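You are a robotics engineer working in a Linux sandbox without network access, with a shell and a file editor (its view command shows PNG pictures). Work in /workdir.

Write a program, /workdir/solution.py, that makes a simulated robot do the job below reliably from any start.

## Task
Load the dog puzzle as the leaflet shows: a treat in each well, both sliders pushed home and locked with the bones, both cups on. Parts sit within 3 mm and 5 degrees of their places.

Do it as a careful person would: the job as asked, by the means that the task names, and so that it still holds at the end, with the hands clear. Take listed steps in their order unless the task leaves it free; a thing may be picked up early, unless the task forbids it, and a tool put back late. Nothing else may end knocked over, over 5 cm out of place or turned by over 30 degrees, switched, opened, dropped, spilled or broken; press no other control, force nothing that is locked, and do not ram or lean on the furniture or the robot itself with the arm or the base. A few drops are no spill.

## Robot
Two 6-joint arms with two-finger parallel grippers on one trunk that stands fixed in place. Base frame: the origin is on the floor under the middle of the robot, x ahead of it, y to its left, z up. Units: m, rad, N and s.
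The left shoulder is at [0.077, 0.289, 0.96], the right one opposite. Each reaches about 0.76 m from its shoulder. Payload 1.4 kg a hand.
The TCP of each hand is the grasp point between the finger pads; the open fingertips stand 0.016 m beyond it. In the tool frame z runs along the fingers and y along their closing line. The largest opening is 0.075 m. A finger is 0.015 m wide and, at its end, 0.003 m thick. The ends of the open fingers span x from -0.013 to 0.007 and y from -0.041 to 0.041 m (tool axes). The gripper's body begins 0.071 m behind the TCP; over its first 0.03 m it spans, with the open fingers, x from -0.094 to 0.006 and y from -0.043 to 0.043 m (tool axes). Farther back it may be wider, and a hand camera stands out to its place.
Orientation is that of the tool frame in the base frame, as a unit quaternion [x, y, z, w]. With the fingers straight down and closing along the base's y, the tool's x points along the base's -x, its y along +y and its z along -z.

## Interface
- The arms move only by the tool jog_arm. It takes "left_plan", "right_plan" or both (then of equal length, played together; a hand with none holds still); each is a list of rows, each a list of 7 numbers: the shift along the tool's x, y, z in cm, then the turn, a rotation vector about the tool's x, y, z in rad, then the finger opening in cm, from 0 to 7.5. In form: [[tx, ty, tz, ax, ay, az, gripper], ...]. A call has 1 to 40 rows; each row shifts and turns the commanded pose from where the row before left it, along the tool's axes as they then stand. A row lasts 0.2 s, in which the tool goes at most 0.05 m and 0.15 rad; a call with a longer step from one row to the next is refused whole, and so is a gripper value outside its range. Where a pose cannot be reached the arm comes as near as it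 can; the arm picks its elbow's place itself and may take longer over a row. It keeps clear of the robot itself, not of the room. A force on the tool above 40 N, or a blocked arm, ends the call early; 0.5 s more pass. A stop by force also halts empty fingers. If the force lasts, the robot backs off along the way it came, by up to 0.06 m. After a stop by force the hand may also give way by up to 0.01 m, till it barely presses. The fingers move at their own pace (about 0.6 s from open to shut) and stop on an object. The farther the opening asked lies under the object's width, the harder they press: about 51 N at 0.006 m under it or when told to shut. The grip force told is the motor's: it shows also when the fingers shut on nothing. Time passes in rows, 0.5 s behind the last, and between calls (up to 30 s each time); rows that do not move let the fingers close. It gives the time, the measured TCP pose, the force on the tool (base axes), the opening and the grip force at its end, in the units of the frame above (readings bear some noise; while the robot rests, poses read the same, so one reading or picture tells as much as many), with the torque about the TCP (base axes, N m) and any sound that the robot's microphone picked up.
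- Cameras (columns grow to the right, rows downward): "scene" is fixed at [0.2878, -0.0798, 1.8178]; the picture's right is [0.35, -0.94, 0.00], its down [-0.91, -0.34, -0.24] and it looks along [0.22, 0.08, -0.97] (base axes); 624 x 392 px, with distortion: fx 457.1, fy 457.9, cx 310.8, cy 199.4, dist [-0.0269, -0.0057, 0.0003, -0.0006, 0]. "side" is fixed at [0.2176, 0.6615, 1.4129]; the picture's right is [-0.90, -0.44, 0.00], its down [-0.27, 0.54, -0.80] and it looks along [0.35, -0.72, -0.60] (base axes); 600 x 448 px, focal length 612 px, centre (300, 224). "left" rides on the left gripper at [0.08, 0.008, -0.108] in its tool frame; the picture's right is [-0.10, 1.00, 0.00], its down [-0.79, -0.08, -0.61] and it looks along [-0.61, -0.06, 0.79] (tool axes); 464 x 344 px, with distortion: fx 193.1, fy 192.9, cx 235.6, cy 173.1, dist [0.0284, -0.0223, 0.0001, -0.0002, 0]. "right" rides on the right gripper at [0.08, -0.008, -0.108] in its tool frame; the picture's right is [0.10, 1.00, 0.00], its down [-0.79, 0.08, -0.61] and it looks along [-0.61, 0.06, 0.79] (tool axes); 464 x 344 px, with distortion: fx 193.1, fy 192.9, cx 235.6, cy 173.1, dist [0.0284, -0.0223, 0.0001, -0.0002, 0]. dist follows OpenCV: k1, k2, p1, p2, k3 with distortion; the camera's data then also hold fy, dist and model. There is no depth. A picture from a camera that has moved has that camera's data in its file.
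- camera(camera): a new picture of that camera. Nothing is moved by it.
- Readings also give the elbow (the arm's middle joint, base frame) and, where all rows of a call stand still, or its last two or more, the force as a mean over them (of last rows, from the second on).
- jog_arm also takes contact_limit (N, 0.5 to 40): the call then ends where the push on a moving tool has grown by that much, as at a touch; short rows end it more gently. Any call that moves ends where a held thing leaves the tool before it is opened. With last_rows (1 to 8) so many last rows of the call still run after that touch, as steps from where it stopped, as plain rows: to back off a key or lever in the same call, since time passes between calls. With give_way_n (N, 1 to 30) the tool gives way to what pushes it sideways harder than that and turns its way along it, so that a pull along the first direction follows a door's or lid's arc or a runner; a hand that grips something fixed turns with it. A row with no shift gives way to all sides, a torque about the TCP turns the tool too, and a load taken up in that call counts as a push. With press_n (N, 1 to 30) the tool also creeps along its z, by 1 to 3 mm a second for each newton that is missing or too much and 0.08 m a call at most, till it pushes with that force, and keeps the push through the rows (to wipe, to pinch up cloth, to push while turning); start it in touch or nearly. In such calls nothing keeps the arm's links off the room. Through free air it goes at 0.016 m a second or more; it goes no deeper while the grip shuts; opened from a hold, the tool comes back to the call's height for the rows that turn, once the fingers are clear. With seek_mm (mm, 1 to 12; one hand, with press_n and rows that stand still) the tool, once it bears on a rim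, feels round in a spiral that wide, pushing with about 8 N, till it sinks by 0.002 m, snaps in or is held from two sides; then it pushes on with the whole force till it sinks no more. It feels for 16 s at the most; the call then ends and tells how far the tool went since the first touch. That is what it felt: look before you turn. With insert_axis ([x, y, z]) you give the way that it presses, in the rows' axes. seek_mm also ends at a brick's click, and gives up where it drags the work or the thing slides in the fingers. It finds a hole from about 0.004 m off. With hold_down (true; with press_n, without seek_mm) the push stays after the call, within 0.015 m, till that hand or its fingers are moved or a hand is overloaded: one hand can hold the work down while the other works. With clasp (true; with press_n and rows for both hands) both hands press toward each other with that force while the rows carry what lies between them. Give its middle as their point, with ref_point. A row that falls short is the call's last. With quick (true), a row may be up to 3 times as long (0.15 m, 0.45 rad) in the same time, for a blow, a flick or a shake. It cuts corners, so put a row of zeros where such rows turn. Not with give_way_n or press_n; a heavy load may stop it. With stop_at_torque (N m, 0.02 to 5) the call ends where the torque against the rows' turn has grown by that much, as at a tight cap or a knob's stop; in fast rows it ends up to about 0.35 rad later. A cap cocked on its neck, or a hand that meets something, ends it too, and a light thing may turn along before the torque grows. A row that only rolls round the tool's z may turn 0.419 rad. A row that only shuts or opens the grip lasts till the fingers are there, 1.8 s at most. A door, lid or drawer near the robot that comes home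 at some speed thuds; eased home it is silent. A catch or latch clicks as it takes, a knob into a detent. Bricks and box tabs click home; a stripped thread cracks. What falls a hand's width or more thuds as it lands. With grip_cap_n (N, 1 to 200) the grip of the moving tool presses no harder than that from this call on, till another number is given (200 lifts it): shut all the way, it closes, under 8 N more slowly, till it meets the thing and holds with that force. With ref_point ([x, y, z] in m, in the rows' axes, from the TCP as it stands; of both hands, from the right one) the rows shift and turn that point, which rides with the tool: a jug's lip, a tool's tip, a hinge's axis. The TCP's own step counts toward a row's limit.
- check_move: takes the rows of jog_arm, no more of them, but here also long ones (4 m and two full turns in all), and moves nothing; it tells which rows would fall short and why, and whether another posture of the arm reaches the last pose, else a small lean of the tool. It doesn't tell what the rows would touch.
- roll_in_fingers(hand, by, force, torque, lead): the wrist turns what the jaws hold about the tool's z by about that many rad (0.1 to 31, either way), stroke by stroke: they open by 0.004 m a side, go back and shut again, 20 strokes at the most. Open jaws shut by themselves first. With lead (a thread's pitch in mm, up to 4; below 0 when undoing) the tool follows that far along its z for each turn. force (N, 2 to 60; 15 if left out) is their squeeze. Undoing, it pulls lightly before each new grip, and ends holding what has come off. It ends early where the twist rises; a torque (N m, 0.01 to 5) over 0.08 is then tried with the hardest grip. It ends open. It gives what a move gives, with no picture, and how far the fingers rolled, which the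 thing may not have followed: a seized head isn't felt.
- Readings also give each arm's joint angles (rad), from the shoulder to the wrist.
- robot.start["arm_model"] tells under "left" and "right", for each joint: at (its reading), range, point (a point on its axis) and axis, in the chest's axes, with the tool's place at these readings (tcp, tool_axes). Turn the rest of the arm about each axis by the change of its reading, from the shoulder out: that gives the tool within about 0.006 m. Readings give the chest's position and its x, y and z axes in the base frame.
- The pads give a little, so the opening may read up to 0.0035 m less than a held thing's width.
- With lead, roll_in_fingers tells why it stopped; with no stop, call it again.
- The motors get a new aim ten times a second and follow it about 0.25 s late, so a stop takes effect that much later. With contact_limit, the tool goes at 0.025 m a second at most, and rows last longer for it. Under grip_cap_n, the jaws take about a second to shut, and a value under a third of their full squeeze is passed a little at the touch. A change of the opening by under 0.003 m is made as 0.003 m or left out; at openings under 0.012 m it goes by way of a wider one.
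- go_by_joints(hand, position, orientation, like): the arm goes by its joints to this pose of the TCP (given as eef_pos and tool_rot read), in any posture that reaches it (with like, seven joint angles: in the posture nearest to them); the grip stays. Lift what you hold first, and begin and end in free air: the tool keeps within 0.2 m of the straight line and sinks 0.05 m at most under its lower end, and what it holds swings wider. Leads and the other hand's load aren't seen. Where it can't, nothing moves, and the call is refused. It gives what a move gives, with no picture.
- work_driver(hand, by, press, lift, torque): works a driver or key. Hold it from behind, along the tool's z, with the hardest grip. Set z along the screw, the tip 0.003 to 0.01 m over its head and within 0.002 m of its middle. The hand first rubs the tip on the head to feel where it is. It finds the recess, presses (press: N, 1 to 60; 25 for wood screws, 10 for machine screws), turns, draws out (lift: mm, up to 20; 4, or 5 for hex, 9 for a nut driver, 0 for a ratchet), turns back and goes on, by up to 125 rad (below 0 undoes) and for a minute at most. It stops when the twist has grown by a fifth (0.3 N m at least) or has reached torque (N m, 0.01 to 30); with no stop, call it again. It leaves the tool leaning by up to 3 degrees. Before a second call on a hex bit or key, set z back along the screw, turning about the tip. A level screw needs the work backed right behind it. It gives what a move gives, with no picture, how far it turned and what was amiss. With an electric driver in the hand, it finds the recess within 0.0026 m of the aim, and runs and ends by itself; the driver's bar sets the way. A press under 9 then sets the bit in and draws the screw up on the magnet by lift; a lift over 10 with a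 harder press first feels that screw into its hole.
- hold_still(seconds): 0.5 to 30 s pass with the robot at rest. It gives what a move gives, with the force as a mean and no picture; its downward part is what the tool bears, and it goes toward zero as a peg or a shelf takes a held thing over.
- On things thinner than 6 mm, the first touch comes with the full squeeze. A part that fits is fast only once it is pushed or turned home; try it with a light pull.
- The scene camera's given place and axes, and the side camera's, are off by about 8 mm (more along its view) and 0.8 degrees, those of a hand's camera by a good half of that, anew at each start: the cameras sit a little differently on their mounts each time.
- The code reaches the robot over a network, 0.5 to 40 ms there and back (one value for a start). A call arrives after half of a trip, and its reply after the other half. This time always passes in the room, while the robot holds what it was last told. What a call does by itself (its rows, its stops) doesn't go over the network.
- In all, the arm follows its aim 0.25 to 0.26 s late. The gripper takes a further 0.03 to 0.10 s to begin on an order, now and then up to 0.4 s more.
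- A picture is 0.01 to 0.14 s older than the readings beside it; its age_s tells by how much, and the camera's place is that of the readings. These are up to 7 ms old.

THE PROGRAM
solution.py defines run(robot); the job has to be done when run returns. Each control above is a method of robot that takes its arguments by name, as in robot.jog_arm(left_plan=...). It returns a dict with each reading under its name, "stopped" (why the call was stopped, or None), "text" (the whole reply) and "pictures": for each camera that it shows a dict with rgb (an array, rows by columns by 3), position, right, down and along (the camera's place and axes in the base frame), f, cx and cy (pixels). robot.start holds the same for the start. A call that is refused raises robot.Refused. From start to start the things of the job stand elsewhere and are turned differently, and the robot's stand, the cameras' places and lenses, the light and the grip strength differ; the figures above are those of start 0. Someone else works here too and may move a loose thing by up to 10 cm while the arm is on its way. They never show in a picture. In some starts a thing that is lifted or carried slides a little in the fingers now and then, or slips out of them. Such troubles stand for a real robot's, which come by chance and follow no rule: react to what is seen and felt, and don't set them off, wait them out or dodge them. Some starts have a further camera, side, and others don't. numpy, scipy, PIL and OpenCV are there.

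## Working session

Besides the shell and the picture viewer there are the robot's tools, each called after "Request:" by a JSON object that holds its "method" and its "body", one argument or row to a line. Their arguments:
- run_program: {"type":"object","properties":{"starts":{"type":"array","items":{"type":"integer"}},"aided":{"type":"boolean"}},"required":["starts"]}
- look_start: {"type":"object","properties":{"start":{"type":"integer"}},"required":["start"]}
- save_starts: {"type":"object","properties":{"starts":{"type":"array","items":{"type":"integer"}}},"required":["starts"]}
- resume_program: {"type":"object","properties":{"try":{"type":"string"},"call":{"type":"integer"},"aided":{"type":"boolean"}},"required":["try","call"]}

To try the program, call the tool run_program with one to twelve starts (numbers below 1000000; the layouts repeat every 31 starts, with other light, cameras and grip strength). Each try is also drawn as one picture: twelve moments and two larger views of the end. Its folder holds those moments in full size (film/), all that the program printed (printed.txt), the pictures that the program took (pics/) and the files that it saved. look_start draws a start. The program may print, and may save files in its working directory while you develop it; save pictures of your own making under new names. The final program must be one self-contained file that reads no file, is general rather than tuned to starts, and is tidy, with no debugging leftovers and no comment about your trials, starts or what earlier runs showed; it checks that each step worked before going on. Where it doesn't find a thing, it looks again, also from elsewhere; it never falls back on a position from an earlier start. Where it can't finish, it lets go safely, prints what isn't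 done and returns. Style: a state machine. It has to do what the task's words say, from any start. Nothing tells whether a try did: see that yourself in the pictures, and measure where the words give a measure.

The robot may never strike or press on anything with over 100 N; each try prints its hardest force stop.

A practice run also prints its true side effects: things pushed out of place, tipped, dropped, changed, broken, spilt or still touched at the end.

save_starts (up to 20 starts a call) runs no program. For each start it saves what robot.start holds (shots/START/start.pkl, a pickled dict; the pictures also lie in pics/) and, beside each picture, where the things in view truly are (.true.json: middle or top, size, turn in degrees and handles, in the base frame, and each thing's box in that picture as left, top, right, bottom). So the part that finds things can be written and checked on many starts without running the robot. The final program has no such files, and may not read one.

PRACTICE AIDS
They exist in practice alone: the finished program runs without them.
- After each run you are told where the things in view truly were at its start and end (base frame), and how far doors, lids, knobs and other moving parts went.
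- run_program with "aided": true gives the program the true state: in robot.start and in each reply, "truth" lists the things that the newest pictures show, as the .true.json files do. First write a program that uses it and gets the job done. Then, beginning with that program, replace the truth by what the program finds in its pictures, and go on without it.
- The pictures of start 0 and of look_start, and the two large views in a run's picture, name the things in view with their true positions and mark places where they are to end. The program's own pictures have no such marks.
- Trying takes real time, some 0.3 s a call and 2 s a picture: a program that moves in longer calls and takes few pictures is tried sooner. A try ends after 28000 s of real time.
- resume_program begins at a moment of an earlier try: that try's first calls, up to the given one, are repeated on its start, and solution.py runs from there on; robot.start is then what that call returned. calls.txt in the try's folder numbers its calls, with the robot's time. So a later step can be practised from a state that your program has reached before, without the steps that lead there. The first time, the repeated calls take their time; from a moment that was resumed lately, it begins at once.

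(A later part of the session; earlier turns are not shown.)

```bash
cd /workdir; cat src/40_finders.py src/50_arm.py
```

```text
# ---------------------------------------------------------------- finding the board, the fingers and the parts

def bodies(kind, seen):
    """The planes of a part's pieces in the camera's frame."""
    return [planes @ inv(seen) for planes in kind.planes]


def fit_board(picture, seen, reaches, sigma, others=(), anchor=None, prior=None):
    def outline(seen):
        points, away, sort = BOARD_EDGES[:, :3], BOARD_EDGES[:, 3:6], BOARD_EDGES[:, 6]
        eye = inv(seen)[:3, 3]
        keep = picture.shows(carry(seen, points), others) & ~board_hides(eye, points)
        points, away, sort = points[keep], away[keep], sort[keep, None]
        skyline = (sort == OUTER) & (((eye - points) * away).sum(1, keepdims=True) < 0)

        def judge(inner, outer, step):
            before, after = like_board(inner), like_board(outer)
            teal = step[..., 0] - step[..., 1:].mean(-1)
            fitness = np.where(sort == PAINT, after * (inner[..., 0] > 1.3 * outer[..., 0]),
                               before * np.where(skyline, 1 - after, after))
            return np.where(skyline, teal, -step.mean(-1)), fitness

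        return points, outward(picture, seen, points, np.cross(away, UP), away), judge

    return fit_edges(picture, seen, outline, reaches, sigma, anchor, prior)


def fit_tray(picture, seen, reaches, others=()):
    """Fit the outline of the grey tray on the brown table. A wall that faces the camera mirrors the table below."""
    def judge(inner, outer, step):
        return step @ (2, -1, -1), ramp(chroma(outer)[0] - chroma(inner)[0], 0.02, 0.15)

    def outline(seen):
        points, away = TRAY_EDGES[:, :3], TRAY_EDGES[:, 3:]
        facing = ((inv(seen)[:3, 3] - points) * away).sum(1, keepdims=True) > 0
        points = points + np.where(facing, 0.6, 1) * TRAY_RIM * UP
        keep = picture.shows(carry(seen, points), others)
        return points[keep], outward(picture, seen, points[keep], np.cross(away[keep], UP), away[keep]), judge

    return fit_edges(picture, seen, outline, reaches, [0.2 * DEG, 0.2 * DEG, 3 * DEG, 10 * MM, 10 * MM, 0.5 * MM])


def fit_fingers(picture, seen, opening):
    points, tangents, away = finger_outline(opening)

    def judge(inner, outer, step):
        a, b, light = chroma(inner)
        dark_grey = ramp(-np.hypot(a, b), -0.32, -0.17) * ramp(-light, -120, -80)
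        return norm(step, axis=-1), dark_grey * ramp(norm(outer - inner, axis=-1), 8, 25)

    def outline(seen):
        return points, outward(picture, seen, points, tangents, away), judge

    return fit_edges(picture, seen, outline, (14, 10, 7, 5, 3, 2), [0.4 * DEG] * 3 + [5 * MM] * 3)


def on_outline(picture, seen, pieces, points):
    """Which of a body's points lie on its outer outline."""
    pixels = picture.project(carry(seen, points))
    within = np.zeros(len(points), bool)
    for piece in pieces:
        within |= inside_hull(ConvexHull(picture.project(carry(seen, piece))).equations, pixels, -1.2)
    return ~within


def fit_part(picture, kind, seen, reaches, sigma, anchor=None, prior=None, others=()):
    def outline(seen):
        eye = inv(seen)[:3, 3]
        points, away = kind.rims[:, :3], kind.rims[:, 3:]
        keep = picture.shows(carry(seen, points), others) & (eye[2] > points[:, 2])
        for planes in kind.planes:
            keep &= ~hides(planes, eye, points + 0.6 * MM * (away + UP))
        keep &= ~on_outline(picture, seen, kind.pieces, points)
        points, away = points[keep], away[keep]
        outer_points, outer_normals = silhouette(picture, seen, kind.pieces, others)
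        normals = np.vstack([outward(picture, seen, points, np.cross(away, UP), away), outer_normals])
        within = np.arange(len(normals))[:, None] < len(points)

        def judge(inner, outer, step):
            beyond = kind.like(outer)
            return norm(step, axis=-1), kind.like(inner) * np.where(within, 0.4 + 0.6 * beyond, 1 - 0.6 * beyond)

        return np.vstack([points, outer_points]), normals, judge

    return fit_edges(picture, seen, outline, reaches, sigma, anchor, prior)


def match_face(picture, kind, middle, half, floor, cell):
    """Rate every place round `middle` for a part. Gives the scores, the best yaws and the places."""
    rgb, valid, places = picture.from_above(middle, half, floor + kind.face[0, 2], cell)
    level = np.log(np.maximum(rgb, 0) + 25)
    gx, gy = (cv2.Sobel(level, cv2.CV_32F, *order) / 8 for order in ((1, 0), (0, 1)))
    energy = (gx * gx + gy * gy).sum(-1) + (18 * cell) ** 2 + 0.012 ** 2
    directions = [(gx * gx - gy * gy).sum(-1) / energy * valid, 2 * (gx * gy).sum(-1) / energy * valid]
    colour = (kind.like(rgb) * valid).astype(np.float32)
    if colour.sum() * cell ** 2 < 0.5 * kind.foot ** 2:
        return 0 * colour, 0 * colour, places
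    ray = places.mean((0, 1)) - picture.camera[:3, 3]
    radius = int(kind.radius / cell + 6 * MM / cell) + 1
    grid = np.stack(np.meshgrid(*[np.arange(-radius, radius + 1)] * 2), -1)
    scores = []
    yaws = np.arange(0, kind.period, 10 * DEG) if kind.period else np.zeros(1)
    for yaw in yaws:
        points, away = kind.face_seen(yaw, ray)
        offsets = grid[:, :, None] - points / cell
        near = np.prod(np.maximum(1 - np.abs(offsets), 0), -1) / len(points)
        angle = 2 * np.arctan2(away[:, 1], away[:, 0])
        edge = sum(cv2.filter2D(image, -1, (near @ wave(angle)).astype(np.float32))
                   for image, wave in zip(directions, (np.cos, np.sin)))
        nearest = norm(offsets, axis=-1).argmin(-1)
        beyond = ((grid * cell - points[nearest]) * away[nearest]).sum(-1)
        inner, outer = (cv2.filter2D(colour, -1, (zone / max(zone.sum(), 1)).astype(np.float32))
                        for zone in (beyond < -1.5 * MM, (beyond > 2 * MM) & (beyond < 6 * MM)))
        scores.append(ramp(inner, 0.2, 0.6) * ((1 - kind.colour_weight) * edge + kind.colour_weight * (inner - outer)))
    return np.max(scores, 0), yaws[np.argmax(scores, 0)], places


def peaks(scores, yaws, places, floor, least, spacing):
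    """The best matches as (score, pose), no two nearer than `spacing`."""
    scores, found = scores.copy(), []
    while scores.max() > least and len(found) < 8:
        best = np.unravel_index(scores.argmax(), scores.shape)
        found.append((float(scores[best]), flat(*places[best][:2], floor, yaws[best])))
        scores[norm(places - places[best], axis=-1) < spacing] = 0
    return found


def match_rectangle(mask, valid, places, half, cell):
    """The pose of the rectangle that a mask fills best, and how well."""
    image = ((2 * mask - 1) * valid).astype(np.float32)
    radius = int(norm(half) / cell) + 6
    grid = np.stack(np.meshgrid(*[np.arange(-radius, radius + 1) * cell] * 2), -1)

    def rate(yaw):
        beyond = box_distance(grid @ rot([0, 0, yaw])[:2, :2], half, 15 * MM)
        inner, outer = (beyond < 0) & (beyond > -0.04), (beyond > 0) & (beyond < 0.012)
        scores = cv2.filter2D(image, -1, (0.7 * inner / inner.sum() - 0.3 * outer / outer.sum()).astype(np.float32))
        best = np.unravel_index(scores.argmax(), scores.shape)
        return float(scores[best]), yaw, tuple(places[best])

    _, yaw, _ = max(map(rate, np.arange(0, np.pi, 6 * DEG)))
    score, yaw, place = max(map(rate, yaw + np.arange(-4, 5) * DEG))
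    return score, flat(*place, yaw)


def search_board(picture, middle, half, reaches, sigma, others=()):
    """Find the board anywhere in a region, whichever way round it lies."""
    rgb, valid, places = picture.from_above(middle, half, TABLE_Z + BOARD_HEIGHT, 4 * MM)
    _, rough = match_rectangle(like_board(rgb), valid, places, BOARD_HALF, 4 * MM)
    guesses = [inv(picture.camera) @ rough @ flat(0, 0, 0, turn) for turn in (0, np.pi)]
    return max((fit_board(picture, seen, reaches, sigma, others, seen) for seen in guesses),
               key=lambda fit: fit.agree)


# ---------------------------------------------------------------- the arms
# The joints, in order: turn, shoulder, elbow, wrist pitch, wrist sway, roll.

SHOULDER_OUT, UPPER_ARM, FOREARM, FOREARM_BEND, WRIST_LINK = 0.020, 0.2640, 0.2522, 0.2401, 0.0740
WRIST_TO_TCP = np.array([0.0440, 0.0, 0.1663])
JOINT_LOW = np.array([-1.8, -1.535, 0.35, -1.535, -1.535, -2.059])
JOINT_HIGH = np.array([1.8, 2.059, 3.05, 1.535, 1.535, 2.059])
STRETCHED = 1.0     # with its elbow straighter than this, an arm is moved slowly and given time to come to rest
STRAIGHT = 0.55     # and with it straighter than this, friction reads as a great force

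# How a real arm differs from its readings: what to expect of each term, and how sure that is.
OFFSET, WANDER, SAG, PLAY, STAND, MOUNT = range(6)
ERROR_MEAN = np.array([[0] * 6, [0] * 6, [0, 23, 44, 14, 17, 0], [2.9, 1.2, 0.8, 0.8, 1.5, 1.3], [0] * 6, [0] * 6]) / 1e3
ERROR_SIGMA = np.array([[25, 30, 30, 50, 30, 30], [1.5, 1.5, 2, 2.5, 2.5, 2.5], [0, 12, 20, 15, 15, 0], [0.8] * 6,
                        [15, 15, 3, 8, 8, 8], [8, 8, 8, 4, 4, 4]]) / 1e3


def forward(joints):
    turn, shoulder, elbow, pitch, sway, roll = np.moveaxis(joints, -1, 0)
    links = [(UPPER_ARM, shoulder), (FOREARM, shoulder + elbow - FOREARM_BEND), (WRIST_LINK, shoulder + elbow + pitch)]
    out = SHOULDER_OUT + sum(length * np.sin(angle) for length, angle in links)
    up = sum(length * np.cos(angle) for length, angle in links)
    matrix = about(2, turn) @ about(1, shoulder + elbow + pitch) @ about(0, sway) @ about(2, roll)
    return pose(matrix, np.stack([out * np.cos(turn), out * np.sin(turn), up], -1) + matrix @ WRIST_TO_TCP)


def inverse(frame):
    """The joints for a tool pose; beyond its reach the arm is stretched out."""
    x, y, z = np.moveaxis(frame[..., :3, 3] - frame[..., :3, :3] @ WRIST_TO_TCP, -1, 0)
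    turn = np.arctan2(y, x)
    m = about(2, -turn) @ frame[..., :3, :3]
    hand = np.arctan2(m[..., 0, 2], m[..., 2, 2]) % (2 * np.pi)
    out, up = np.hypot(x, y) - SHOULDER_OUT - WRIST_LINK * np.sin(hand), z - WRIST_LINK * np.cos(hand)
    bend = np.arccos(np.clip((out ** 2 + up ** 2 - UPPER_ARM ** 2 - FOREARM ** 2) / (2 * UPPER_ARM * FOREARM), -1, 1))
    shoulder = np.arctan2(out, up) - np.arctan2(FOREARM * np.sin(bend), UPPER_ARM + FOREARM * np.cos(bend))
    elbow = bend + FOREARM_BEND
    return np.stack([turn, shoulder, elbow, hand - shoulder - elbow, np.arcsin(np.clip(-m[..., 1, 2], -1, 1)),
                     np.arctan2(m[..., 1, 0], m[..., 1, 1])], -1)


def joint_room(joints):
    return np.minimum(joints - JOINT_LOW, JOINT_HIGH - joints).min(-1)


def joint_loads(joints):
    """The arm's own weight on each joint, up to a factor."""
    _, shoulder, elbow, pitch, sway, roll = np.moveaxis(joints, -1, 0)
    hand = shoulder + elbow + pitch
    lever = about(0, sway) @ about(2, roll) @ np.array([0.022, 0, 0.1]) + (0, 0, WRIST_LINK)
    upper, fore = UPPER_ARM * np.sin(shoulder), FOREARM * np.sin(shoulder + elbow - FOREARM_BEND)
    last = lever[..., 0] * np.cos(hand) + lever[..., 2] * np.sin(hand)
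    return np.stack([0 * hand, 2.5 * upper + 1.5 * fore + 0.5 * last, 1.5 * fore + 0.5 * last, 5 * last,
                     -5 * lever[..., 1] * np.cos(hand), 0 * hand], -1)


class Belief:
    """A Kalman filter for what no reading tells: the errors of both arms, and the board's place."""

    def __init__(self):
        self.mean = np.r_[ERROR_MEAN.ravel(), ERROR_MEAN.ravel(), 0, 0, 0]
        self.cov = np.diag(np.r_[ERROR_SIGMA.ravel(), ERROR_SIGMA.ravel(), 1, 1, 1] ** 2)
        self.of_arm = dict(zip(("left", "right"), np.arange(72).reshape(2, 6, 6)))
        self.of_board = np.arange(72, 75)

    def board(self, state=None):
        x, y, yaw = (self.mean if state is None else state)[self.of_board]
        return flat(x, y, TABLE_Z + BOARD_HEIGHT, yaw)

    def fade(self, index, kept, sigma):
        """Keep only a share of what is known about some terms."""
        self.mean[index] *= kept
        self.cov[index] *= kept
        self.cov[:, index] *= kept
        self.loosen(index, np.sqrt(1 - kept ** 2) * np.asarray(sigma))

    def loosen(self, index, sigma):
        self.cov[index, index] += np.square(sigma)

    def put_board(self, frame):
        self.fade(self.of_board, 0, (0.012, 0.012, 2 * DEG))
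        self.mean[self.of_board] = *frame[:2, 3], yaw_of(frame)

    def update(self, predict, fit, noise, gate=np.inf):
        """Take in a fitted pose unless it is too surprising; predict(state) gives the pose to expect."""
        def miss(state):
            return to_twist(inv(fit.anchor) @ fit.seen @ inv(predict(state)) @ fit.anchor)

        state = self.mean
        for _ in range(2):
            now = miss(state)
            slope = np.stack([now - miss(state + step) for step in 1e-6 * np.eye(len(state))], 1) / 1e-6
            spread = slope @ self.cov @ slope.T + noise
            news = now + slope @ (state - self.mean)
            gain = self.cov @ slope.T @ inv(spread)
            state = self.mean + gain @ news
        if news @ inv(spread) @ news > gate:
            return False
        self.mean, self.cov = state, self.cov - gain @ spread @ gain.T
        return True


class Trouble(Exception):
    """A move ended early."""


class Lag:
    """How far a joint rests short of its aim: a droop, and a friction against the way it came. Learnt on the way."""

    def __init__(self):
        self.terms = np.r_[np.zeros(6), 2.5, 7, 5, 5.5, 4, 4.5] / 1e3
        self.cov = np.diag(np.square(np.r_[1.5, 4, 4, 3, 2, 2, 1.2, 3, 3, 2, 2, 2] / 1e3))

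    def of(self, heading):
        return self.terms[:6] + heading * self.terms[6:]

    def learn(self, joints, heading, lag):
        steps = inv(forward(joints)) @ forward(joints + 1e-5 * np.eye(6))
        to_joints = inv(np.stack([to_twist(step) for step in steps], 1) / 1e-5)
        noise = to_joints @ np.diag(np.square([0.002] * 3 + [0.6 * MM] * 3)) @ to_joints.T
        noise += np.diag(np.where(heading == 0, 1, 0.002) ** 2)
        slope = np.c_[np.eye(6), np.diag(heading)]
        self.cov += np.diag(np.r_[np.full(6, 0.0004), np.full(6, 0.0001)] ** 2)
        news, spread = lag - self.of(heading), slope @ self.cov @ slope.T + noise
        gain = self.cov @ slope.T @ inv(spread) / max(1, news @ inv(spread) @ news / 10)
        self.terms += gain @ news
        self.cov -= gain @ slope @ self.cov


def eased(corners, pace):
    """Joints at even steps along a list of joints; the last steps grow ever shorter."""
    frames = forward(corners)
    lengths = [distance + 0.3 * angle + 1e-9 for distance, angle in map(apart, frames[:-1], frames[1:])]
    turns = np.abs(np.diff(corners, axis=0))
    straightening = turns[:, 2] * ramp(-corners[1:, 2], -STRETCHED - 0.35, -STRETCHED) * pace / 0.04
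    along = np.r_[0, np.cumsum(np.max([lengths, 0.25 * turns.max(1), straightening], 0))]
    stops, step = [along[-1]], 0.8 * MM
    while stops[0] > 0:
        stops.insert(0, max(stops[0] - min(step, pace), 0))
        step *= 1.8
    return np.stack([np.interp(stops, along, column) for column in corners.T], 1)


class Arm:
    """One arm. Its methods take and give true poses of the tool, as well as the belief knows them."""

    def __init__(self, robot, side, belief):
        self.robot, self.side, self.belief, self.index = robot, side, belief, belief.of_arm[side]
        self.mirror = -1 if side == "left" else 1
        points = robot.start["arm_model"][side]["point"]
        self.base = shift(np.add(robot.start["chest position"], (*points[0][:2], points[1][2])))
        self.reply = robot.start
        self.joints = self.joints_read()
        self.aim, self.aim_known = self.joints, False
        self.slack = np.zeros(6)                # where each joint lies in its play, from -1 to 1
        self.lag = Lag()
        self.top_pace = 0.04                    # the longest row
        self.opening = WIDE_OPEN
        self.mount = inv(self.base @ forward(self.joints)) @ Picture(robot.start["pictures"][side]).told

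    def read(self, name):
        return self.reply[f"{self.side}_{name}"]

    def joints_read(self):
        turn, shoulder, _, elbow, pitch, sway, roll = self.read("joint angles")
        return np.array([self.mirror * turn, shoulder, elbow, pitch, self.mirror * (sway - np.pi / 2), self.mirror * roll])

    def errors(self, state=None):
        return (self.belief.mean if state is None else state)[self.index]

    def pose(self, state=None, joints=None):
        errors, joints = self.errors(state), self.joints if joints is None else joints
        true = joints + errors[OFFSET] + errors[WANDER] + errors[SAG] * joint_loads(joints) + errors[PLAY] * self.slack
        return self.base @ from_twist(errors[STAND]) @ forward(true)

    def lens(self, state=None):
        """The hand's camera in the tool's frame."""
        return self.mount @ from_twist(self.errors(state)[MOUNT])

    def joints_for(self, frames):
        errors = self.errors()
        true = inverse(inv(self.base @ from_twist(errors[STAND])) @ frames)
        joints = unloaded = true - errors[OFFSET] - errors[WANDER] - errors[PLAY] * self.slack
        for _ in range(3):
            joints = unloaded - errors[SAG] * joint_loads(joints)
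        return joints

    def bearing(self, place):
        x, y, _ = place - self.base[:3, 3]
        return np.arctan2(y, x)

    def reaches(self, frames, room=0.05):
        return joint_room(self.joints_for(frames)) > room

    def take(self, reply):
        self.reply, before = reply, self.joints
        self.joints = self.joints_read()
        step = self.joints - before
        self.belief.fade(self.index[WANDER], np.exp(-norm(step) / 0.3 - 0.05), ERROR_SIGMA[WANDER])
        self.slack = np.clip(self.slack - step / ERROR_MEAN[PLAY], -1, 1)

    def jog(self, rows, **options):
        """Play rows of (turn, shift) with the present opening. Tells why they ended early, if they did."""
        plan = [[*map(float, np.r_[100 * row[3:], row[:3]]), round(100 * self.opening, 2)] for row in rows]
        self.take(self.robot.jog_arm(**{f"{self.side}_plan": plan}, **options))
        early = self.reply["stopped"] or next((key for key in self.reply if "out of reach" in key), None)
        if early:
            self.aim, self.aim_known = self.joints + self.lag.of(0), False
        return early

    def play(self, aims, pace):
        """Lead the motors through a list of aims for the joints."""
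        frames = forward(eased(np.array([self.aim, *aims]), min(pace, self.top_pace)))
        rows = [to_twist(step) for step in inv(frames[:-1]) @ frames[1:]]
        self.aim = aims[-1]
        for first in range(0, len(rows), 40):
            early = self.jog(rows[first:first + 40])
            if early:
                self.top_pace = max(self.top_pace * (0.6 if "blocked" in early else 1), 0.012)
                raise Trouble(early)

    def follow(self, path, pace=0.04, free=True):
        """Move through a list of joints, leading each joint by its lag and its play."""
        aims, last, lead, heading = [], self.joints, self.aim - self.joints, np.zeros(6)
        for joints in path:
            moves = np.abs(joints - last) > 0.0008
            heading, last = np.where(moves, np.sign(joints - last), heading), np.where(moves, joints, last)
            backlash = np.abs(self.errors()[PLAY]) * (heading + self.slack)
            lead = np.where(moves, self.lag.of(heading) + backlash, lead)
            aims.append(np.clip(last + lead, JOINT_LOW + 0.003, JOINT_HIGH - 0.003))
        self.play(aims, pace)
        if len(path) > 2:
            self.slack = np.where(heading != 0, -heading, self.slack)
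        if free and self.aim_known:
            self.lag.learn(self.joints, heading, self.aim - self.joints)

    def line(self, start, end):
        distance, angle = apart(start, end)
        count = int(max(distance / 0.012, angle / 0.1)) + 1
        return [self.joints_for(between(start, end, (k + 1) / count)) for k in range(count)]

    def move(self, *goals, pace=0.015, free=True):
        """Go through poses in straight lines."""
        corners = [self.pose(), *goals]
        self.follow([joints for ends in zip(corners, corners[1:]) for joints in self.line(*ends)], pace, free)

    def miss(self, goal):
        """What the fingertips lack to be at a goal."""
        return carry(goal, PAD) - carry(self.pose(), PAD)

    def is_at(self, goal, tolerance):
        return norm(self.miss(goal) * (1, 1, 0.6)) < tolerance and apart(goal, self.pose())[1] < 1.2 * DEG

    def lower(self, *goals):
        """Come down through free air. The arm is so soft that what it lands on shows only in how high it stays."""
        if not self.reaches(goals[-1], 0.02):
            raise Trouble("the place is out of reach")
        self.move(*goals)
        if self.miss(goals[-1])[2] < -6 * MM:
            raise Trouble("something is under the hand")

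    def settle(self, goal, tolerance):
        """Get to a pose close by. Friction spoils short moves, so each try comes down on it afresh."""
        aim = goal
        for _ in range(4):
            self.lower(raised(aim, 10 * MM), aim)
            if self.is_at(goal, tolerance):
                break
            aim = shift(np.clip(0.5 * self.miss(goal), -1 * MM, 1 * MM)) @ aim

    def drag(self, way):
        """Swing the fingertips a short level way by the wrist, which has little friction, while the arm keeps pressing."""
        start, wrist = carry(self.pose(), PAD), np.eye(6)[3:5]
        for _ in range(8):
            tips = carry(self.pose(), PAD)
            lack = (start + way - tips)[:2]
            if lack @ unit(way[:2]) < 0.4 * MM:
                break
            slope = np.stack([carry(self.pose(joints=self.joints + 1e-4 * step), PAD) - tips for step in wrist], 1) / 1e-4
            self.play([self.aim + 0.8 * np.linalg.solve(slope[:2], lack) @ wrist], 0.002)

    def go_by_joints(self, joints):
        """Go through free air to a pose that is given whole, after which the aim is known again."""
        goal = self.base @ forward(joints)
        turn, shoulder, elbow, pitch, sway, roll = map(float, joints)
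        self.take(self.robot.go_by_joints(
            hand=self.side, position=goal[:3, 3].tolist(), orientation=Rotation.from_matrix(goal[:3, :3]).as_quat().tolist(),
            like=[self.mirror * turn, shoulder, 0.0, elbow, pitch, np.pi / 2 + self.mirror * sway, self.mirror * roll]))
        self.aim, self.aim_known = joints, not self.reply["stopped"]

    def rest(self):
        self.take(self.robot.hold_still(seconds=1.0))

    def grip(self, opening, force=None):
        self.opening = float(np.clip(opening, 0, WIDE_OPEN))
        for _ in range(5):
            before = self.read("opening")
            self.jog([np.zeros(6)], **({"grip_cap_n": force} if force else {}))
            if min(abs(self.read("opening") - other) for other in (before, self.opening)) < 0.6 * MM:
                break

    def look(self):
        picture = Picture(self.robot.camera(camera=self.side)["pictures"][self.side])
        picture.camera = self.pose() @ self.lens()
        picture.blockers = [planes_of(piece) @ self.lens() for piece in hand_pieces(self.read("opening"))]
        return picture
```

```bash
cd /workdir; cat src/60_world.py
```

```text
# ---------------------------------------------------------------- what lies where

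REGION_MIDDLE, REGION_HALF = np.array([0.54, 0.04]), np.array([0.36, 0.58])
MAP_CELL = 5 * MM
HOME_X = END_X - 25.5
UNSEEN, DOUBTFUL, CONFIRMED = 0.5, 0.6, 0.8             # scores of a loose part
# How far a fit may stray from its guess: in lean, in yaw, along the table and in height.
STANDING = (0.1 * DEG, 10 * DEG, 8 * MM, 0.1 * MM)
LEANING = (6 * DEG, 10 * DEG, 8 * MM, 3 * MM)
HALF_IN = (4 * DEG, 10 * DEG, 8 * MM, 2 * MM)
JUST_SEEN = (0.1 * DEG, 1 * DEG, 0.6 * MM, 1 * MM)      # a low camera tells a part's height better than its distance
NEARBY = [shift(6 * MM * x, 6 * MM * y, 0) for x, y in ((0, 0), (1, 0), (-1, 0), (0, 1), (0, -1))]


@dataclass(eq=False)
class Thing:
    kind: Kind
    pose: np.ndarray
    score: float = 1.0          # of its match from above
    merit: float = 0.0          # of its last fit in a hand's picture


@dataclass(eq=False)
class Slot:
    """A part's place. Poses are in the board's frame, and heights are those of the part's foot."""
    name: str
    kind: Kind
    entry: np.ndarray           # where the part is set down
    home: np.ndarray            # where it is to end
    rim: float                  # where it would first bear if it missed
    part: np.ndarray = None     # where it was last seen, once it is in
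    done: bool = False

    def misfit(self, part, floor):
        """How far a part is from lying level on the floor of this slot's recess; up to 1 is as good as none."""
        x, y, _ = (part - self.home)[:3, 3]
        if self.kind is TREAT:
            return np.hypot(x, y) / (8 * MM)
        yaw = wrap(yaw_of(part), self.kind.period) if self.kind.period else 0
        return max(np.hypot(0 if self.kind is SLIDER else x, y) / (2.6 * MM), (part[2, 3] - floor) / (3 * MM),
                   tilt_of(part) / (4.2 * DEG), abs(yaw) / (3.2 * DEG))

    def seats(self, part):
        """Little shows of a slider in its channel, but there it can only lie level, and under the lips it is caught."""
        x, y, z = np.abs(part - self.entry)[:3, 3]
        if self.kind is SLIDER and x > 20 * MM and max(y, z) < 5 * MM:
            return True
        return self.misfit(part, self.home[2, 3]) < (1.7 if self.kind is SLIDER else 1)

    def at_home(self, part, tries=np.inf):
        """Whether a part may stay. The margin for a treat's measured place shrinks with the tries to centre it."""
        if self.kind is SLIDER:
            return self.seats(part) and abs(part[0, 3]) > abs(self.home[0, 3]) - 1.5 * MM
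        return self.seats(part) and gap_between(part, self.home) < min(1.9 + 0.15 * tries if self.kind is TREAT else 3, 3) * MM


def board_slots():
    """All places, in the leaflet's order."""
    rows = [("treat in channel well", TREAT, WELL_X, WELL_X, CHANNEL_Y, WELL_FLOOR, CHANNEL_FLOOR),
            ("treat in cup well", TREAT, SEAT_X, SEAT_X, SEAT_Y, CUP_WELL_FLOOR, SEAT_FLOOR),
            ("slider", SLIDER, (ENTRY_X + LIP_X) / 2, HOME_X, CHANNEL_Y, CHANNEL_FLOOR, 0),
            ("bone", BONE, HOLE_X, HOLE_X, CHANNEL_Y, HOLE_FLOOR, CHANNEL_FLOOR),
            ("cup", CUP, SEAT_X, SEAT_X, SEAT_Y, SEAT_FLOOR, 0)]
    return [Slot(f"{end} {name}", kind, *(flat(sign * x * MM, y * MM, z * MM) for x in (entry_x, home_x)), rim * MM)
            for name, kind, entry_x, home_x, y, z, rim in rows for sign, end in ((-1, "left"), (1, "right"))]


def gap_between(a, b):
    return norm((a - b)[:2, 3])


def overlap(a, b):
    return gap_between(a.pose, b.pose) < 0.9 * (a.kind.foot + b.kind.foot)


def map_value(image, points):
    cells = np.round((points[..., :2] - REGION_MIDDLE + REGION_HALF) / MAP_CELL).astype(int)
    cells = np.clip(cells, 0, np.array(image.shape[::-1]) - 1)
    return image[cells[..., 1], cells[..., 0]]


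class World:
    def __init__(self, belief):
        self.belief = belief
        self.slots = board_slots()
        self.loose = []
        self.snags = []                             # poses of the tool at which no part could be taken
        self.tray = None
        self.clutter = np.zeros((2, 2), np.float32)  # a map of the heights to keep above
        self.bare = np.zeros((2, 2), np.float32)     # a map of how far the free table top extends

    def things(self, skip=None):
        board = self.belief.board()
        placed = [Thing(slot.kind, board @ slot.part) for slot in self.slots if slot.part is not None and slot is not skip]
        return placed + [thing for thing in self.loose if thing is not skip]

    def blockers(self, picture, skip=None):
        return [planes for thing in self.things(skip)
                if thing.kind is not TREAT and not (isinstance(skip, Thing) and overlap(skip, thing))
                for planes in bodies(thing.kind, inv(picture.camera) @ thing.pose)]

    def from_board(self, points):
        return box_distance(carry(inv(self.belief.board()), points), BOARD_HALF, 17 * MM)

    def from_tray(self, points):
        if self.tray is None:
            return np.ones(np.shape(points)[:-1])
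        return box_distance(carry(inv(self.tray), points), TRAY_HALF, TRAY_CORNER)

    def standing(self, kind, frame):
        """The pose in which a part would stand level there."""
        board, place = self.belief.board(), frame[:3, 3]
        on_board = board[2, 3] + board_height(carry(inv(board), place), kind.foot - 3 * MM)
        return flat(*place[:2], max(on_board, TABLE_Z + TRAY_FLOOR * (self.from_tray(place) < 0)), yaw_of(frame))

    def ceiling(self):
        """A height above the board and all parts."""
        tops = [carry(thing.pose, thing.kind.corners)[:, 2].max() for thing in self.things()]
        return max(tops + [TABLE_Z + TRAY_FLOOR + CUP.height]) + 14 * MM

    def clearance(self, points, skip=None):
        """The distance of each point from the board, the tray's rim, the parts and the room under them."""
        beside = np.abs(self.from_tray(points) + TRAY_WALL / 2) - TRAY_WALL / 2
        gap = np.minimum(board_distance(carry(inv(self.belief.board()), points)),
                         prism_distance(beside, points[..., 2] - TABLE_Z - TRAY_RIM))
        for thing in self.things(skip):
            x, y, _ = thing.pose[:3, 3]
            near = np.hypot(points[:, 0] - x, points[:, 1] - y) < thing.kind.radius + 0.012 + 0.05 * tilt_of(thing.pose)
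            for planes in thing.kind.planes:
                planes = planes @ inv(thing.pose)
                planes = planes[planes[:, 2] > -0.3]
                gap[near] = np.minimum(gap[near], (points[near] @ planes[:, :3].T + planes[:, 3]).max(-1))
        return gap

    def by_a_heap(self, thing):
        return map_value(self.clutter, carry(thing.pose, about(2, np.arange(12) * 30 * DEG) @ (0.04, 0, 0))).any()

    def track_tray(self, picture):
        """Fit the tray anew, so that its walls are known from the same picture as the parts beside them."""
        if self.tray is not None:
            fit = fit_tray(picture, inv(picture.camera) @ self.tray, (12, 9, 6, 4, 3, 2), self.blockers(picture))
            if fit.agree > 35 and fit.share > 0.55:
                tray = picture.camera @ fit.seen
                self.tray = flat(*tray[:2, 3], TABLE_Z, yaw_of(tray))

    def map_table(self, picture):
        """Find the tray, and take all else that is large and not the table's wood for a heap to keep off."""
        rgb, valid, places = picture.from_above(REGION_MIDDLE, REGION_HALF, TABLE_Z + 5 * MM, MAP_CELL)
        wood = like_table(rgb, valid)
        metal = np.maximum(like_metal(rgb), 0.5 * ~wood) * (self.from_board(places) > 0)
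        score, tray = match_rectangle(metal, valid, places, TRAY_HALF, MAP_CELL)
        if score > 0.5:
            self.tray = flat(*tray[:2, 3], TABLE_Z, yaw_of(tray))
        self.track_tray(picture)

        def depth(mask, operation, size):
            disc = cv2.getStructuringElement(cv2.MORPH_ELLIPSE, (size, size))
            return MAP_CELL * cv2.distanceTransform(cv2.morphologyEx(mask.astype(np.uint8), operation, disc), cv2.DIST_L2, 5)

        known = (self.from_board(places) < 0.025) | (self.from_tray(places) < 0.01)
        free = depth(valid & (wood | known), cv2.MORPH_OPEN, 3) > 0
        _, patches, sizes, _ = cv2.connectedComponentsWithStats(free.astype(np.uint8), connectivity=4)
        free &= sizes[patches, cv2.CC_STAT_AREA] * MAP_CELL ** 2 > 0.01
        self.clutter = np.minimum(3 * depth(valid & ~free, cv2.MORPH_OPEN, 13), 0.27)
        self.bare = depth(free, cv2.MORPH_CLOSE, 3)

    def matches(self, picture, kinds, middle, half, cell, on_board, least):
        floor = TABLE_Z + (BOARD_HEIGHT - 2 * MM if on_board else TRAY_FLOOR / 2)
        return [Thing(kind, self.standing(kind, place), score) for kind in kinds
                for score, place in peaks(*match_face(picture, kind, middle, half, floor, cell), floor, least, 1.6 * kind.radius)
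                if (self.from_board(place[:3, 3]) < 5 * MM) == on_board and map_value(self.clutter, place[:3, 3]) < 0.02]

    def candidates(self, picture, middle, half, cell, on_board=False):
        """What looks like an upright part, without those that overlap a likelier one."""
        found, kept = self.matches(picture, KINDS, middle, half, cell, on_board, 0.5), []
        for thing in sorted(found, key=lambda thing: 0.35 * (thing.kind is TREAT) - thing.score):
            if all(gap_between(thing.pose, other.pose) > 0.8 * (thing.kind.radius + other.kind.radius) for other in kept):
                kept.append(thing)
        return kept

    def take_stock(self, picture):
        """List the loose parts anew from the scene camera's picture, but forget none that it fails to show."""
        kept = [old for old in self.loose if old.kind in FALLEN or self.from_board(old.pose[:3, 3]) < 0]
        found = [new for new in self.candidates(picture, REGION_MIDDLE, REGION_HALF, 1.6 * MM)
                 if not any(overlap(new, old) for old in kept) and (new.score > DOUBTFUL or not self.by_a_heap(new))]
        unseen = [Thing(old.kind, old.pose, UNSEEN) for old in self.loose if not any(overlap(new, old) for new in kept + found)]
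        self.loose = kept + found + unseen

    def fit_standing(self, picture, kind, guesses, skip, freedom=STANDING):
        """The best fit of a part from some guesses, first close by and then farther off."""
        others, (lean, yaw, slide, rise) = self.blockers(picture, skip), freedom
        sigma = [lean, lean, yaw if kind.period else 1e-4, slide, slide, rise]
        starts = ([(guess, (5, 3, 2, 2)) for guess in guesses]
                  + [(near @ guess, (12, 9, 6, 4, 3, 2)) for near in NEARBY for guess in guesses])
        return best_fit(fit_part(picture, kind, inv(picture.camera) @ guess, reaches, sigma, others=others)
                        for guess, reaches in starts)

    def share_in_view(self, picture, thing):
        face = carry(inv(picture.camera) @ thing.pose, thing.kind.face[:, :3])
        return picture.shows(face, self.blockers(picture, thing)).mean()

    def track(self, picture, thing, least=LIKELY):
        """Fit a loose part anew in a hand's picture. Tells whether it is there."""
        if self.share_in_view(picture, thing) < 0.3:
            return False
        fit = self.fit_standing(picture, thing.kind, [self.standing(thing.kind, thing.pose)], thing)
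        if fit.merit < SURE:
            leaning = self.fit_standing(picture, thing.kind, [thing.pose], thing, LEANING)
            fit = leaning if leaning.merit > fit.merit + 0.15 else fit
        if fit.merit < least:
            return False
        thing.pose, thing.score = picture.camera @ fit.seen, max(thing.score, CONFIRMED)
        thing.merit = fit.merit * (1 - 0.5 * ramp(tilt_of(thing.pose), 0, 20 * DEG))
        return True

    def confirm(self, picture, thing):
        """Fit a part that was just seen once more, between the fingers and in their shade. Tells whether it is there."""
        guesses = [self.standing(thing.kind, thing.pose)] + [thing.pose] * int(tilt_of(thing.pose) > DEG)
        fit = self.fit_standing(picture, thing.kind, guesses, thing, JUST_SEEN)
        if fit.merit > FAINT:
            thing.pose = picture.camera @ fit.seen
        return fit.merit > FAINT

    def scan(self, picture, middle, half, on_board=False):
        """Put right what is known of the loose parts round a place. Gives those that the picture shows."""
        if self.from_tray(np.r_[middle, TABLE_Z]) < half:
            self.track_tray(picture)
        near = [thing for thing in self.loose if norm(thing.pose[:2, 3] - middle) < half + 0.05]
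        found = [thing for thing in near if self.track(picture, thing)]
        self.loose = [thing for thing in self.loose
                      if thing not in near or thing.score > UNSEEN or self.share_in_view(picture, thing) < 0.9]
        placed = [thing for thing in self.things() if thing not in self.loose]
        for new in self.candidates(picture, middle, (half, half), 1.25 * MM, on_board):
            if not any(overlap(new, old) for old in found + placed) and self.track(picture, new, 0.42):
                self.loose = [old for old in self.loose if old in found or not overlap(new, old)] + [new]
                found.append(new)
        return found

    def scan_fallen(self, picture, part, middle):
        """Look for a toppled part close round a place. It displaces a known part only if it fits better."""
        kinds = [kind for kind in FALLEN if kind.part is part]
        beside = self.from_board(np.r_[middle, TABLE_Z])
        found = [thing for on_board, possible in ((False, beside > -0.04), (True, beside < 0.04)) if possible
                 for thing in self.matches(picture, kinds, middle, (0.06, 0.06), 1.6 * MM, on_board, 0.4)
                 if np.abs(thing.pose[:2, 3] - middle).max() < 0.035]
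        others = [thing for thing in self.things() if thing.kind.part is not part and thing.score >= CONFIRMED]
        found = [thing for thing in sorted(found, key=lambda thing: -thing.score)[:6]
                 if self.track(picture, thing, 0.42) and not any(overlap(thing, other) for other in others)]
        new = max(found, key=lambda thing: thing.merit, default=None)
        if new and all(old in self.loose and old.merit < new.merit - 0.1
                       for old in self.things() if old.kind.part is part and overlap(new, old)):
            self.loose = [old for old in self.loose if not overlap(new, old)] + [new]

    def find_in_slot(self, picture, slot):
        """The merit and the pose of the part in a slot. A treat is too small for its height to be seen."""
        board = self.belief.board()
        to_board = inv(board) @ picture.camera
        guesses = [board @ flat(*slot.part[:2, 3], slot.home[2, 3]), board @ slot.home]
        guesses += [board @ between(slot.entry, slot.home, k / 4) for k in range(4) if slot.kind is SLIDER]
        fit = self.fit_standing(picture, slot.kind, guesses, slot)
        if slot.kind is not TREAT:
            leaning = self.fit_standing(picture, slot.kind, [picture.camera @ fit.seen] + guesses, slot, HALF_IN)
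            if leaning.merit > fit.merit + (0.35 if slot.seats(to_board @ leaning.seen) else 0.1):
                fit = leaning
        return fit.merit, to_board @ fit.seen
```

```bash
cd /workdir; cat src/70_plan.py
```

```text
# ---------------------------------------------------------------- choosing arm, grasp and way

YAWS = np.arange(36) * 10 * DEG
TILTS = np.array([-7, 0, 7, 14, 21, 28, 35, 42, 48, 54]) * DEG
LEAN = 6.5 * DEG                # how far a part is tipped on its way in
RELAY_COST = 3.0
BLOCKED_COST = 14.0
BEAM_X, BEAM_Z = 0.178, 0.885   # the robot's own stand lies behind and below these
OPEN_HAND, SHUT_HAND = hand_points(WIDE_OPEN), hand_points(0)


def closing_points(width, loose):
    """Points of the hand as it comes down on a part, and of the fingertips on their way to it."""
    tips = [points[points[:, 2] > 5 * MM] for points in (hand_points(width), hand_points(width + loose / 2))]
    return np.vstack([hand_points(width + loose), *tips])


class Hold:
    """The ways to take a kind of part: the tool in the part's frame, for every yaw and forward tilt."""

    def __init__(self, kind, tips, width, force, release, tilts=TILTS):
        self.force = force
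        self.loose = (11 if kind is TREAT else 16) * MM     # how much wider than the part the fingers come down
        self.release = release * MM     # how much the fingers open to let go
        self.spare = 4 * MM * (tips * MM > TRAY_RIM)    # low fingers that stay wider have the tray's wall too
        matrices = about(2, YAWS)[:, None] @ about(1, -tilts) @ DOWNWARD
        heights = (tips + 5.9 * np.cos(tilts) + 6.7 * np.abs(np.sin(tilts))) * MM
        self.grasps = pose(matrices, heights[:, None] * UP - matrices @ PAD)
        self.widths = np.full(len(YAWS), width * MM)
        self.costs = np.zeros((len(YAWS), 1))
        self.turns = np.where(wrap(YAWS + 0.01, kind.period or YAWS[1]) ** 2 < 0.001, 0, np.inf)
        askew = np.abs(wrap(YAWS, np.pi))
        steps = np.round(askew / YAWS[1]).astype(int)
        if kind is BONE:
            # A finger would wedge in its waist, so it is taken end to end, or across the nearer end.
            across = askew < 45 * DEG
            self.grasps[across, :, 0, 3] -= 16.5 * MM * np.sign(np.cos(YAWS[across, None]))
            self.widths = (32 * np.sin(askew) * ~across + 11 * np.cos(askew) + 13) * MM
            self.costs = np.array([2, 2.5, 4, *[np.inf] * 3, 3, 1.5, 1.2, 0])[steps, None]
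        if kind in FALLEN:
            # It is set up by its handle; lengthwise it can only be fetched.
            across = askew < 45 * DEG
            self.grasps[across, :, 0, 3] += kind.handle[0]
            self.grasps[across, :, 2, 3] += np.maximum(kind.handle[2] - heights, 0)
            self.widths = np.where(across, width * MM, np.ptp(kind.corners[:, 0])) + 4 * MM * (steps % 9 > 0)
            self.costs = np.array([0, 2, *[np.inf] * 6, 6, 4])[steps, None]
        self.leaving = np.stack([hand_points(width + self.release) for width in self.widths])[:, None]
        self.taking = np.stack([closing_points(width, self.loose) for width in self.widths])[:, None]


HOLDS = {TREAT: Hold(TREAT, 2.5, 23, 6, 6), SLIDER: Hold(SLIDER, 13.5, 16.8, 35, 9),
         BONE: Hold(BONE, 32.0, 45, 35, 5), CUP: Hold(CUP, 34.0, 18.4, 35, 9)}
HOLDS.update({kind: Hold(kind, 2.5, kind.width, 6 if kind.part is TREAT else 20, 12, np.arange(-42, 55, 6) * DEG)
              for kind in FALLEN})


@dataclass
class Plan:
    cost: float
    arm: Arm
    thing: Thing
    grasp: np.ndarray
    width: float
    aside: bool = False         # whether the part is only taken out of the way


@dataclass
class Berth:
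    """Somewhere to put a part down: a slot, or a free spot on the way to one."""
    frame: np.ndarray
    costs: np.ndarray           # for each turn of the part
    slot: Slot = None
    tipped: np.ndarray = None   # how a fallen part is turned up before it is let go

    def frames(self):
        """Where the part is let go, for each turn."""
        return self.frame @ pose(about(2, YAWS)) @ (np.eye(4) if self.tipped is None else self.tipped)


def slant_of(tools):
    return np.arccos(np.clip(-tools[..., 2, 2], -1, 1))


def intrusion(points):
    """How far forward some points would have to go to be clear of the robot's stand."""
    return (np.maximum(BEAM_X - points[..., 0], 0) * ramp(-points[..., 2], -BEAM_Z - 0.01, -BEAM_Z + 0.01)).max(-1)


def stance_costs(world, arm, tools, points, skip=None):
    """How awkward each pose of the tool is: stretched, tilted or near other things."""
    lifted = tools.copy()
    lifted[..., 2, 3] = np.maximum(tools[..., 2, 3], world.ceiling() + 0.04)
    joints, high = arm.joints_for(tools), arm.joints_for(lifted)
    fine = (joint_room(joints) > 0.12) & (joint_room(high) > 0.06)
    joints, tools, points = joints[fine], tools[fine], np.broadcast_to(points, fine.shape + points.shape[-2:])[fine]
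    stretch = ramp(-joints[:, 2], -1.15, -0.5) ** 2 + ramp(-high[fine][:, 2], -STRAIGHT - 0.2, -STRAIGHT + 0.1)
    placed = points @ tools[:, :3, :3].transpose(0, 2, 1) + tools[:, None, :3, 3]
    low, gap = placed[..., 2] < world.ceiling() - 4 * MM, np.ones(placed.shape[:-1])
    gap[low] = world.clearance(placed[low], skip)
    gap = gap.min(-1)
    heap = map_value(world.clutter, placed)
    inside = ((TABLE_Z + heap + 0.02 - placed[..., 2]) * (heap > 0)).max(-1)
    grazing = (TABLE_Z + 14 * MM - placed[..., 2]) * (points[..., 2] < -0.05)
    costs = np.full(fine.shape, np.inf)
    costs[fine] = ((slant_of(tools) / (28 * DEG)) ** 2 + 3 * stretch
                   + 0.25 * joints[:, 5] ** 2 + 8 * ramp(arm.mirror * joints[:, 0], 0.9, 1.4)
                   + 2 * ramp(-gap, -10 * MM, -2 * MM) ** 2 + 3000 * intrusion(placed)
                   + 3000 * np.maximum(2 * MM - gap, 0) + 150 * inside + 500 * grazing.max(-1))
    return costs


def berth_costs(world, arm, berth, tools, points):
    """A part is set into a slot the less surely, the more the tool is tilted."""
    return stance_costs(world, arm, tools, points) + (berth.slot is not None) * (slant_of(tools) / (27 * DEG)) ** 4


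def grasp_costs(world, arm, hold, berth):
    """What it costs to bring a part to a berth, for each grasp."""
    if berth.tipped is not None:
        costs, square = np.full(hold.grasps.shape[:2], np.inf), hold.costs[:, 0] == 0
        tools = berth.frames()[:, None, None] @ hold.grasps[square]
        costs[square] = (stance_costs(world, arm, tools, hold.leaving[square]) + berth.costs[:, None, None]).min(0)
        return costs
    costs = berth_costs(world, arm, berth, berth.frame @ hold.grasps, hold.leaving)
    return np.min([np.roll(costs, -turn, 0) + cost for turn, cost in enumerate(berth.costs)], 0)


def release_pose(slot):
    """Where the part is when the fingers let go of it, in the board's frame."""
    height = {TREAT: slot.rim + 1 * MM, BONE: slot.rim - 9 * MM}.get(slot.kind, slot.entry[2, 3])
    return raised(slot.entry, height - slot.entry[2, 3])


def slot_berths(world, slots):
    return [Berth(world.belief.board() @ release_pose(slot), HOLDS[slot.kind].turns, slot) for slot in slots]


def free_spots(world, kind, count=5):
    """Free places on the table or the tray, near the robot's middle."""
    xs, ys = np.meshgrid(np.arange(0.28, 0.57, 0.02), np.arange(-0.32, 0.33, 0.02))
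    places = np.c_[xs.ravel(), ys.ravel(), np.full(xs.size, TABLE_Z)]
    room = np.min([world.from_board(places) - 0.01, np.abs(world.from_tray(places) + 0.004), map_value(world.bare, places)]
                  + [norm(places - thing.pose[:3, 3], axis=1) - thing.kind.radius for thing in world.loose], 0) - kind.radius
    rating = np.minimum(room, 0.035) - 0.12 * norm(places[:, :2] - (0.36, 0), axis=1) + 20 * np.minimum(room - 0.02, 0)
    spots = []
    for _ in range(count):
        spots.append(world.standing(kind, shift(places[rating.argmax()])))
        rating[norm(places - places[rating.argmax()], axis=1) < 0.07] = -np.inf
    return spots


def righting_berths(world, kind):
    """Free spots, on which a fallen part is let go so far turned up that it settles on its foot."""
    berths = []
    for rank, angle in enumerate(kind.ways_up):
        tipped = pose(about(1, -angle))
        corners = carry(tipped, kind.corners)
        height = max(-corners[:, 2].min(), 11.5 * MM - carry(tipped, kind.handle)[2])
        tipped = shift(-corners[:, 0].mean(), 0, height) @ tipped
        berths += [Berth(spot, np.full(len(YAWS), 2.0 * rank), tipped=tipped) for spot in free_spots(world, kind, 3)]
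    return berths


def spot_berths(world, arms, kind, onward, relay_cost):
    """Free spots, with what it costs to take the part from there to one of the onward berths."""
    hold, berths = HOLDS[kind], []
    rest = {arm: np.min([grasp_costs(world, arm, hold, berth) for berth in onward], 0) if onward else 0 for arm in arms}
    for spot in free_spots(world, kind):
        there = {arm: stance_costs(world, arm, spot @ hold.grasps, hold.taking) for arm in arms}
        costs = [min((np.roll(there[arm], -turn, 0) + hold.costs + rest[arm]).min() for arm in arms)
                 for turn in range(len(YAWS))]
        berths.append(Berth(spot, relay_cost + np.minimum(costs, 100)))
    return berths


def best_plan(world, arms, things, berths, inertia=1.0):
    """The best arm, part and grasp by which to get a part to one of the berths."""
    hold, plans = HOLDS[things[0].kind], []
    for arm in arms:
        rest = hold.costs + np.min([grasp_costs(world, arm, hold, berth) for berth in berths], 0)
        for thing in things:
            tools = thing.pose @ hold.grasps

            def unlike(other):
                return np.minimum(norm(tools[..., :3, :3] - other[:3, :3], axis=(-2, -1)), 0.5) / 0.5

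            costs = (rest + stance_costs(world, arm, tools, hold.taking, thing) + 8 * max(0.7 - thing.score, 0)
                     + inertia * (0.3 * unlike(arm.pose()) + 10 * min(gap_between(thing.pose, arm.pose()), 0.06))
                     + sum(4 - 2.5 * unlike(snag) for snag in world.snags if gap_between(snag, thing.pose) < 0.025))
            yaw, tilt = np.unravel_index(costs.argmin(), costs.shape)
            plans.append(Plan(costs.min(), arm, thing, hold.grasps[yaw, tilt], hold.widths[yaw]))
    return min(plans, key=lambda plan: plan.cost)


def make_way(world, arms, plan, berths):
    """Where a neighbour blocks the planned grasp, a plan to set that neighbour aside."""
    best = plan
    for other in [thing for thing in world.loose if 0 < gap_between(thing.pose, plan.thing.pose) < 0.18]:
        world.loose.remove(other)
        cost_without = best_plan(world, arms, [plan.thing], berths).cost
        world.loose.append(other)
        if cost_without < plan.cost - 4:
            aside = best_plan(world, arms, [other], spot_berths(world, arms, other.kind, [], 0))
            aside.cost, aside.aside = aside.cost + cost_without, True
            best = min(best, aside, key=lambda plan: plan.cost)
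    return best


def way_in(slot, target, direction, lean):
    """Poses of a part that dips its leading edge into its place, slides up to the wall and is laid level."""
    edge = target[:3, 3] + (slot.kind.pieces[0] @ target[:3, :3].T @ direction).max() * direction
    floor, play = target[2, 3], np.sign(lean) * MM
    steps = [(lean, -3 * play, slot.rim + 5 * MM), (lean, -3 * play, slot.rim - 3 * MM),
             (lean, 3.2 * play, slot.rim - 3.5 * MM), (0, 3.2 * play, slot.rim - 5.5 * MM), (0, play, floor - 2.5 * MM)]
    return [pose(rot(angle * np.cross(UP, direction)), edge + ahead * direction + (height - floor) * UP) @ shift(-edge) @ target
            for angle, ahead, height in steps]


def fingertips_at(place):
    """Poses of the shut hand, tilted to all sides, whose lowest edge lies at a place."""
    rolls = about(2, np.array([0, 90, -90]) * DEG)
    matrices = about(2, YAWS)[:, None, None] @ about(1, -TILTS)[:, None] @ rolls @ DOWNWARD
    points = SHUT_HAND @ np.swapaxes(matrices, -1, -2)
    lowest = points[..., 2:] < points[..., 2:].min(-2, keepdims=True) + 0.2 * MM
    return pose(matrices, place - (points * lowest).sum(-2) / lowest.sum(-2))


def viewpoint(world, arms, near_arm, place, distance, slant, earlier):
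    """An arm and a pose from which its camera looks down on a place at some slant, away from earlier viewpoints."""
    matrices = (about(2, YAWS)[:, None] @ about(1, -TILTS) @ DOWNWARD)[:, :, None]
    sights = np.array([[0.04, 0, distance], [0.015, 0, distance]])
    tools = pose(matrices.repeat(2, 2), place - (matrices @ sights[..., None])[..., 0])
    tools[..., 2, 3] += np.maximum(world.ceiling() + 0.004 - (tools[..., 2, :3] @ OPEN_HAND.T).min(-1) - tools[..., 2, 3], 0)
    costs = []
    for arm in arms:
        rays = unit((tools @ arm.lens())[..., :3, 3] - place)
        turn = norm(tools[..., :3, :3] - arm.pose()[:3, :3], axis=(-2, -1))
        costs.append(stance_costs(world, arm, tools, OPEN_HAND) + ((np.arccos(rays[..., 2]) - slant) / (18 * DEG)) ** 2
                     + (0.6 * turn if arm is near_arm else 3)
                     + sum(6 * ramp(-norm(rays - unit(eye - place), axis=-1), -0.35, -0.1) for eye in earlier))
    index, *which = np.unravel_index(np.argmin(costs), np.shape(costs))
    return (arms[index], tools[tuple(which)]) if np.min(costs) < 30 else None


def hoisted(arm, frame, points, height):
    """A pose with the lowest of some points of the tool at a height, tilted outward as far as the elbow needs."""
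    outward = arm.bearing(frame[:3, 3])
    tilts = about(2, outward) @ about(1, -np.arange(25) * DEG) @ about(2, -outward)
    frames = pose(tilts @ frame[:3, :3], frame[:3, 3])
    frames[:, 2, 3] = height - (frames[:, 2, :3] @ points.T).min(-1)
    return frames[np.minimum(arm.joints_for(frames)[:, 2], STRAIGHT).argmax()]


def high_road(arm, goal, points, ceiling):
    """Joints for a way to the goal on which the given points of the tool stay above the ceiling and off the stand."""
    def above(frame):
        frame = hoisted(arm, frame, points, max(ceiling, carry(frame, points)[:, 2].min()))
        return shift(intrusion(carry(frame, points)), 0, 0) @ frame

    def outward_of(frame):
        return (frame - arm.base)[:3, 3] * (1, 1, 0)

    start = arm.pose()
    ends = [above(start), above(goal)]
    if gap_between(start, goal) > 0.1:
        radius = np.clip(min(norm(outward_of(end)) for end in ends), 0.36, 0.52)
        drawn_in = [shift(-unit(outward_of(end)) * max(0, norm(outward_of(end)) - radius)) @ end for end in ends]
        ends[1:1] = [frame for frame in drawn_in if arm.reaches(frame)]
    path = arm.line(start, ends[0])
    corners = arm.joints_for(np.array(ends))
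    for first, last in zip(corners, corners[1:]):
        for joints in np.linspace(first, last, int(np.abs(last - first).max() / 0.07) + 2)[1:]:
            path.append(arm.joints_for(above(arm.pose(joints=joints))))
    return path + arm.line(ends[-1], goal)
```

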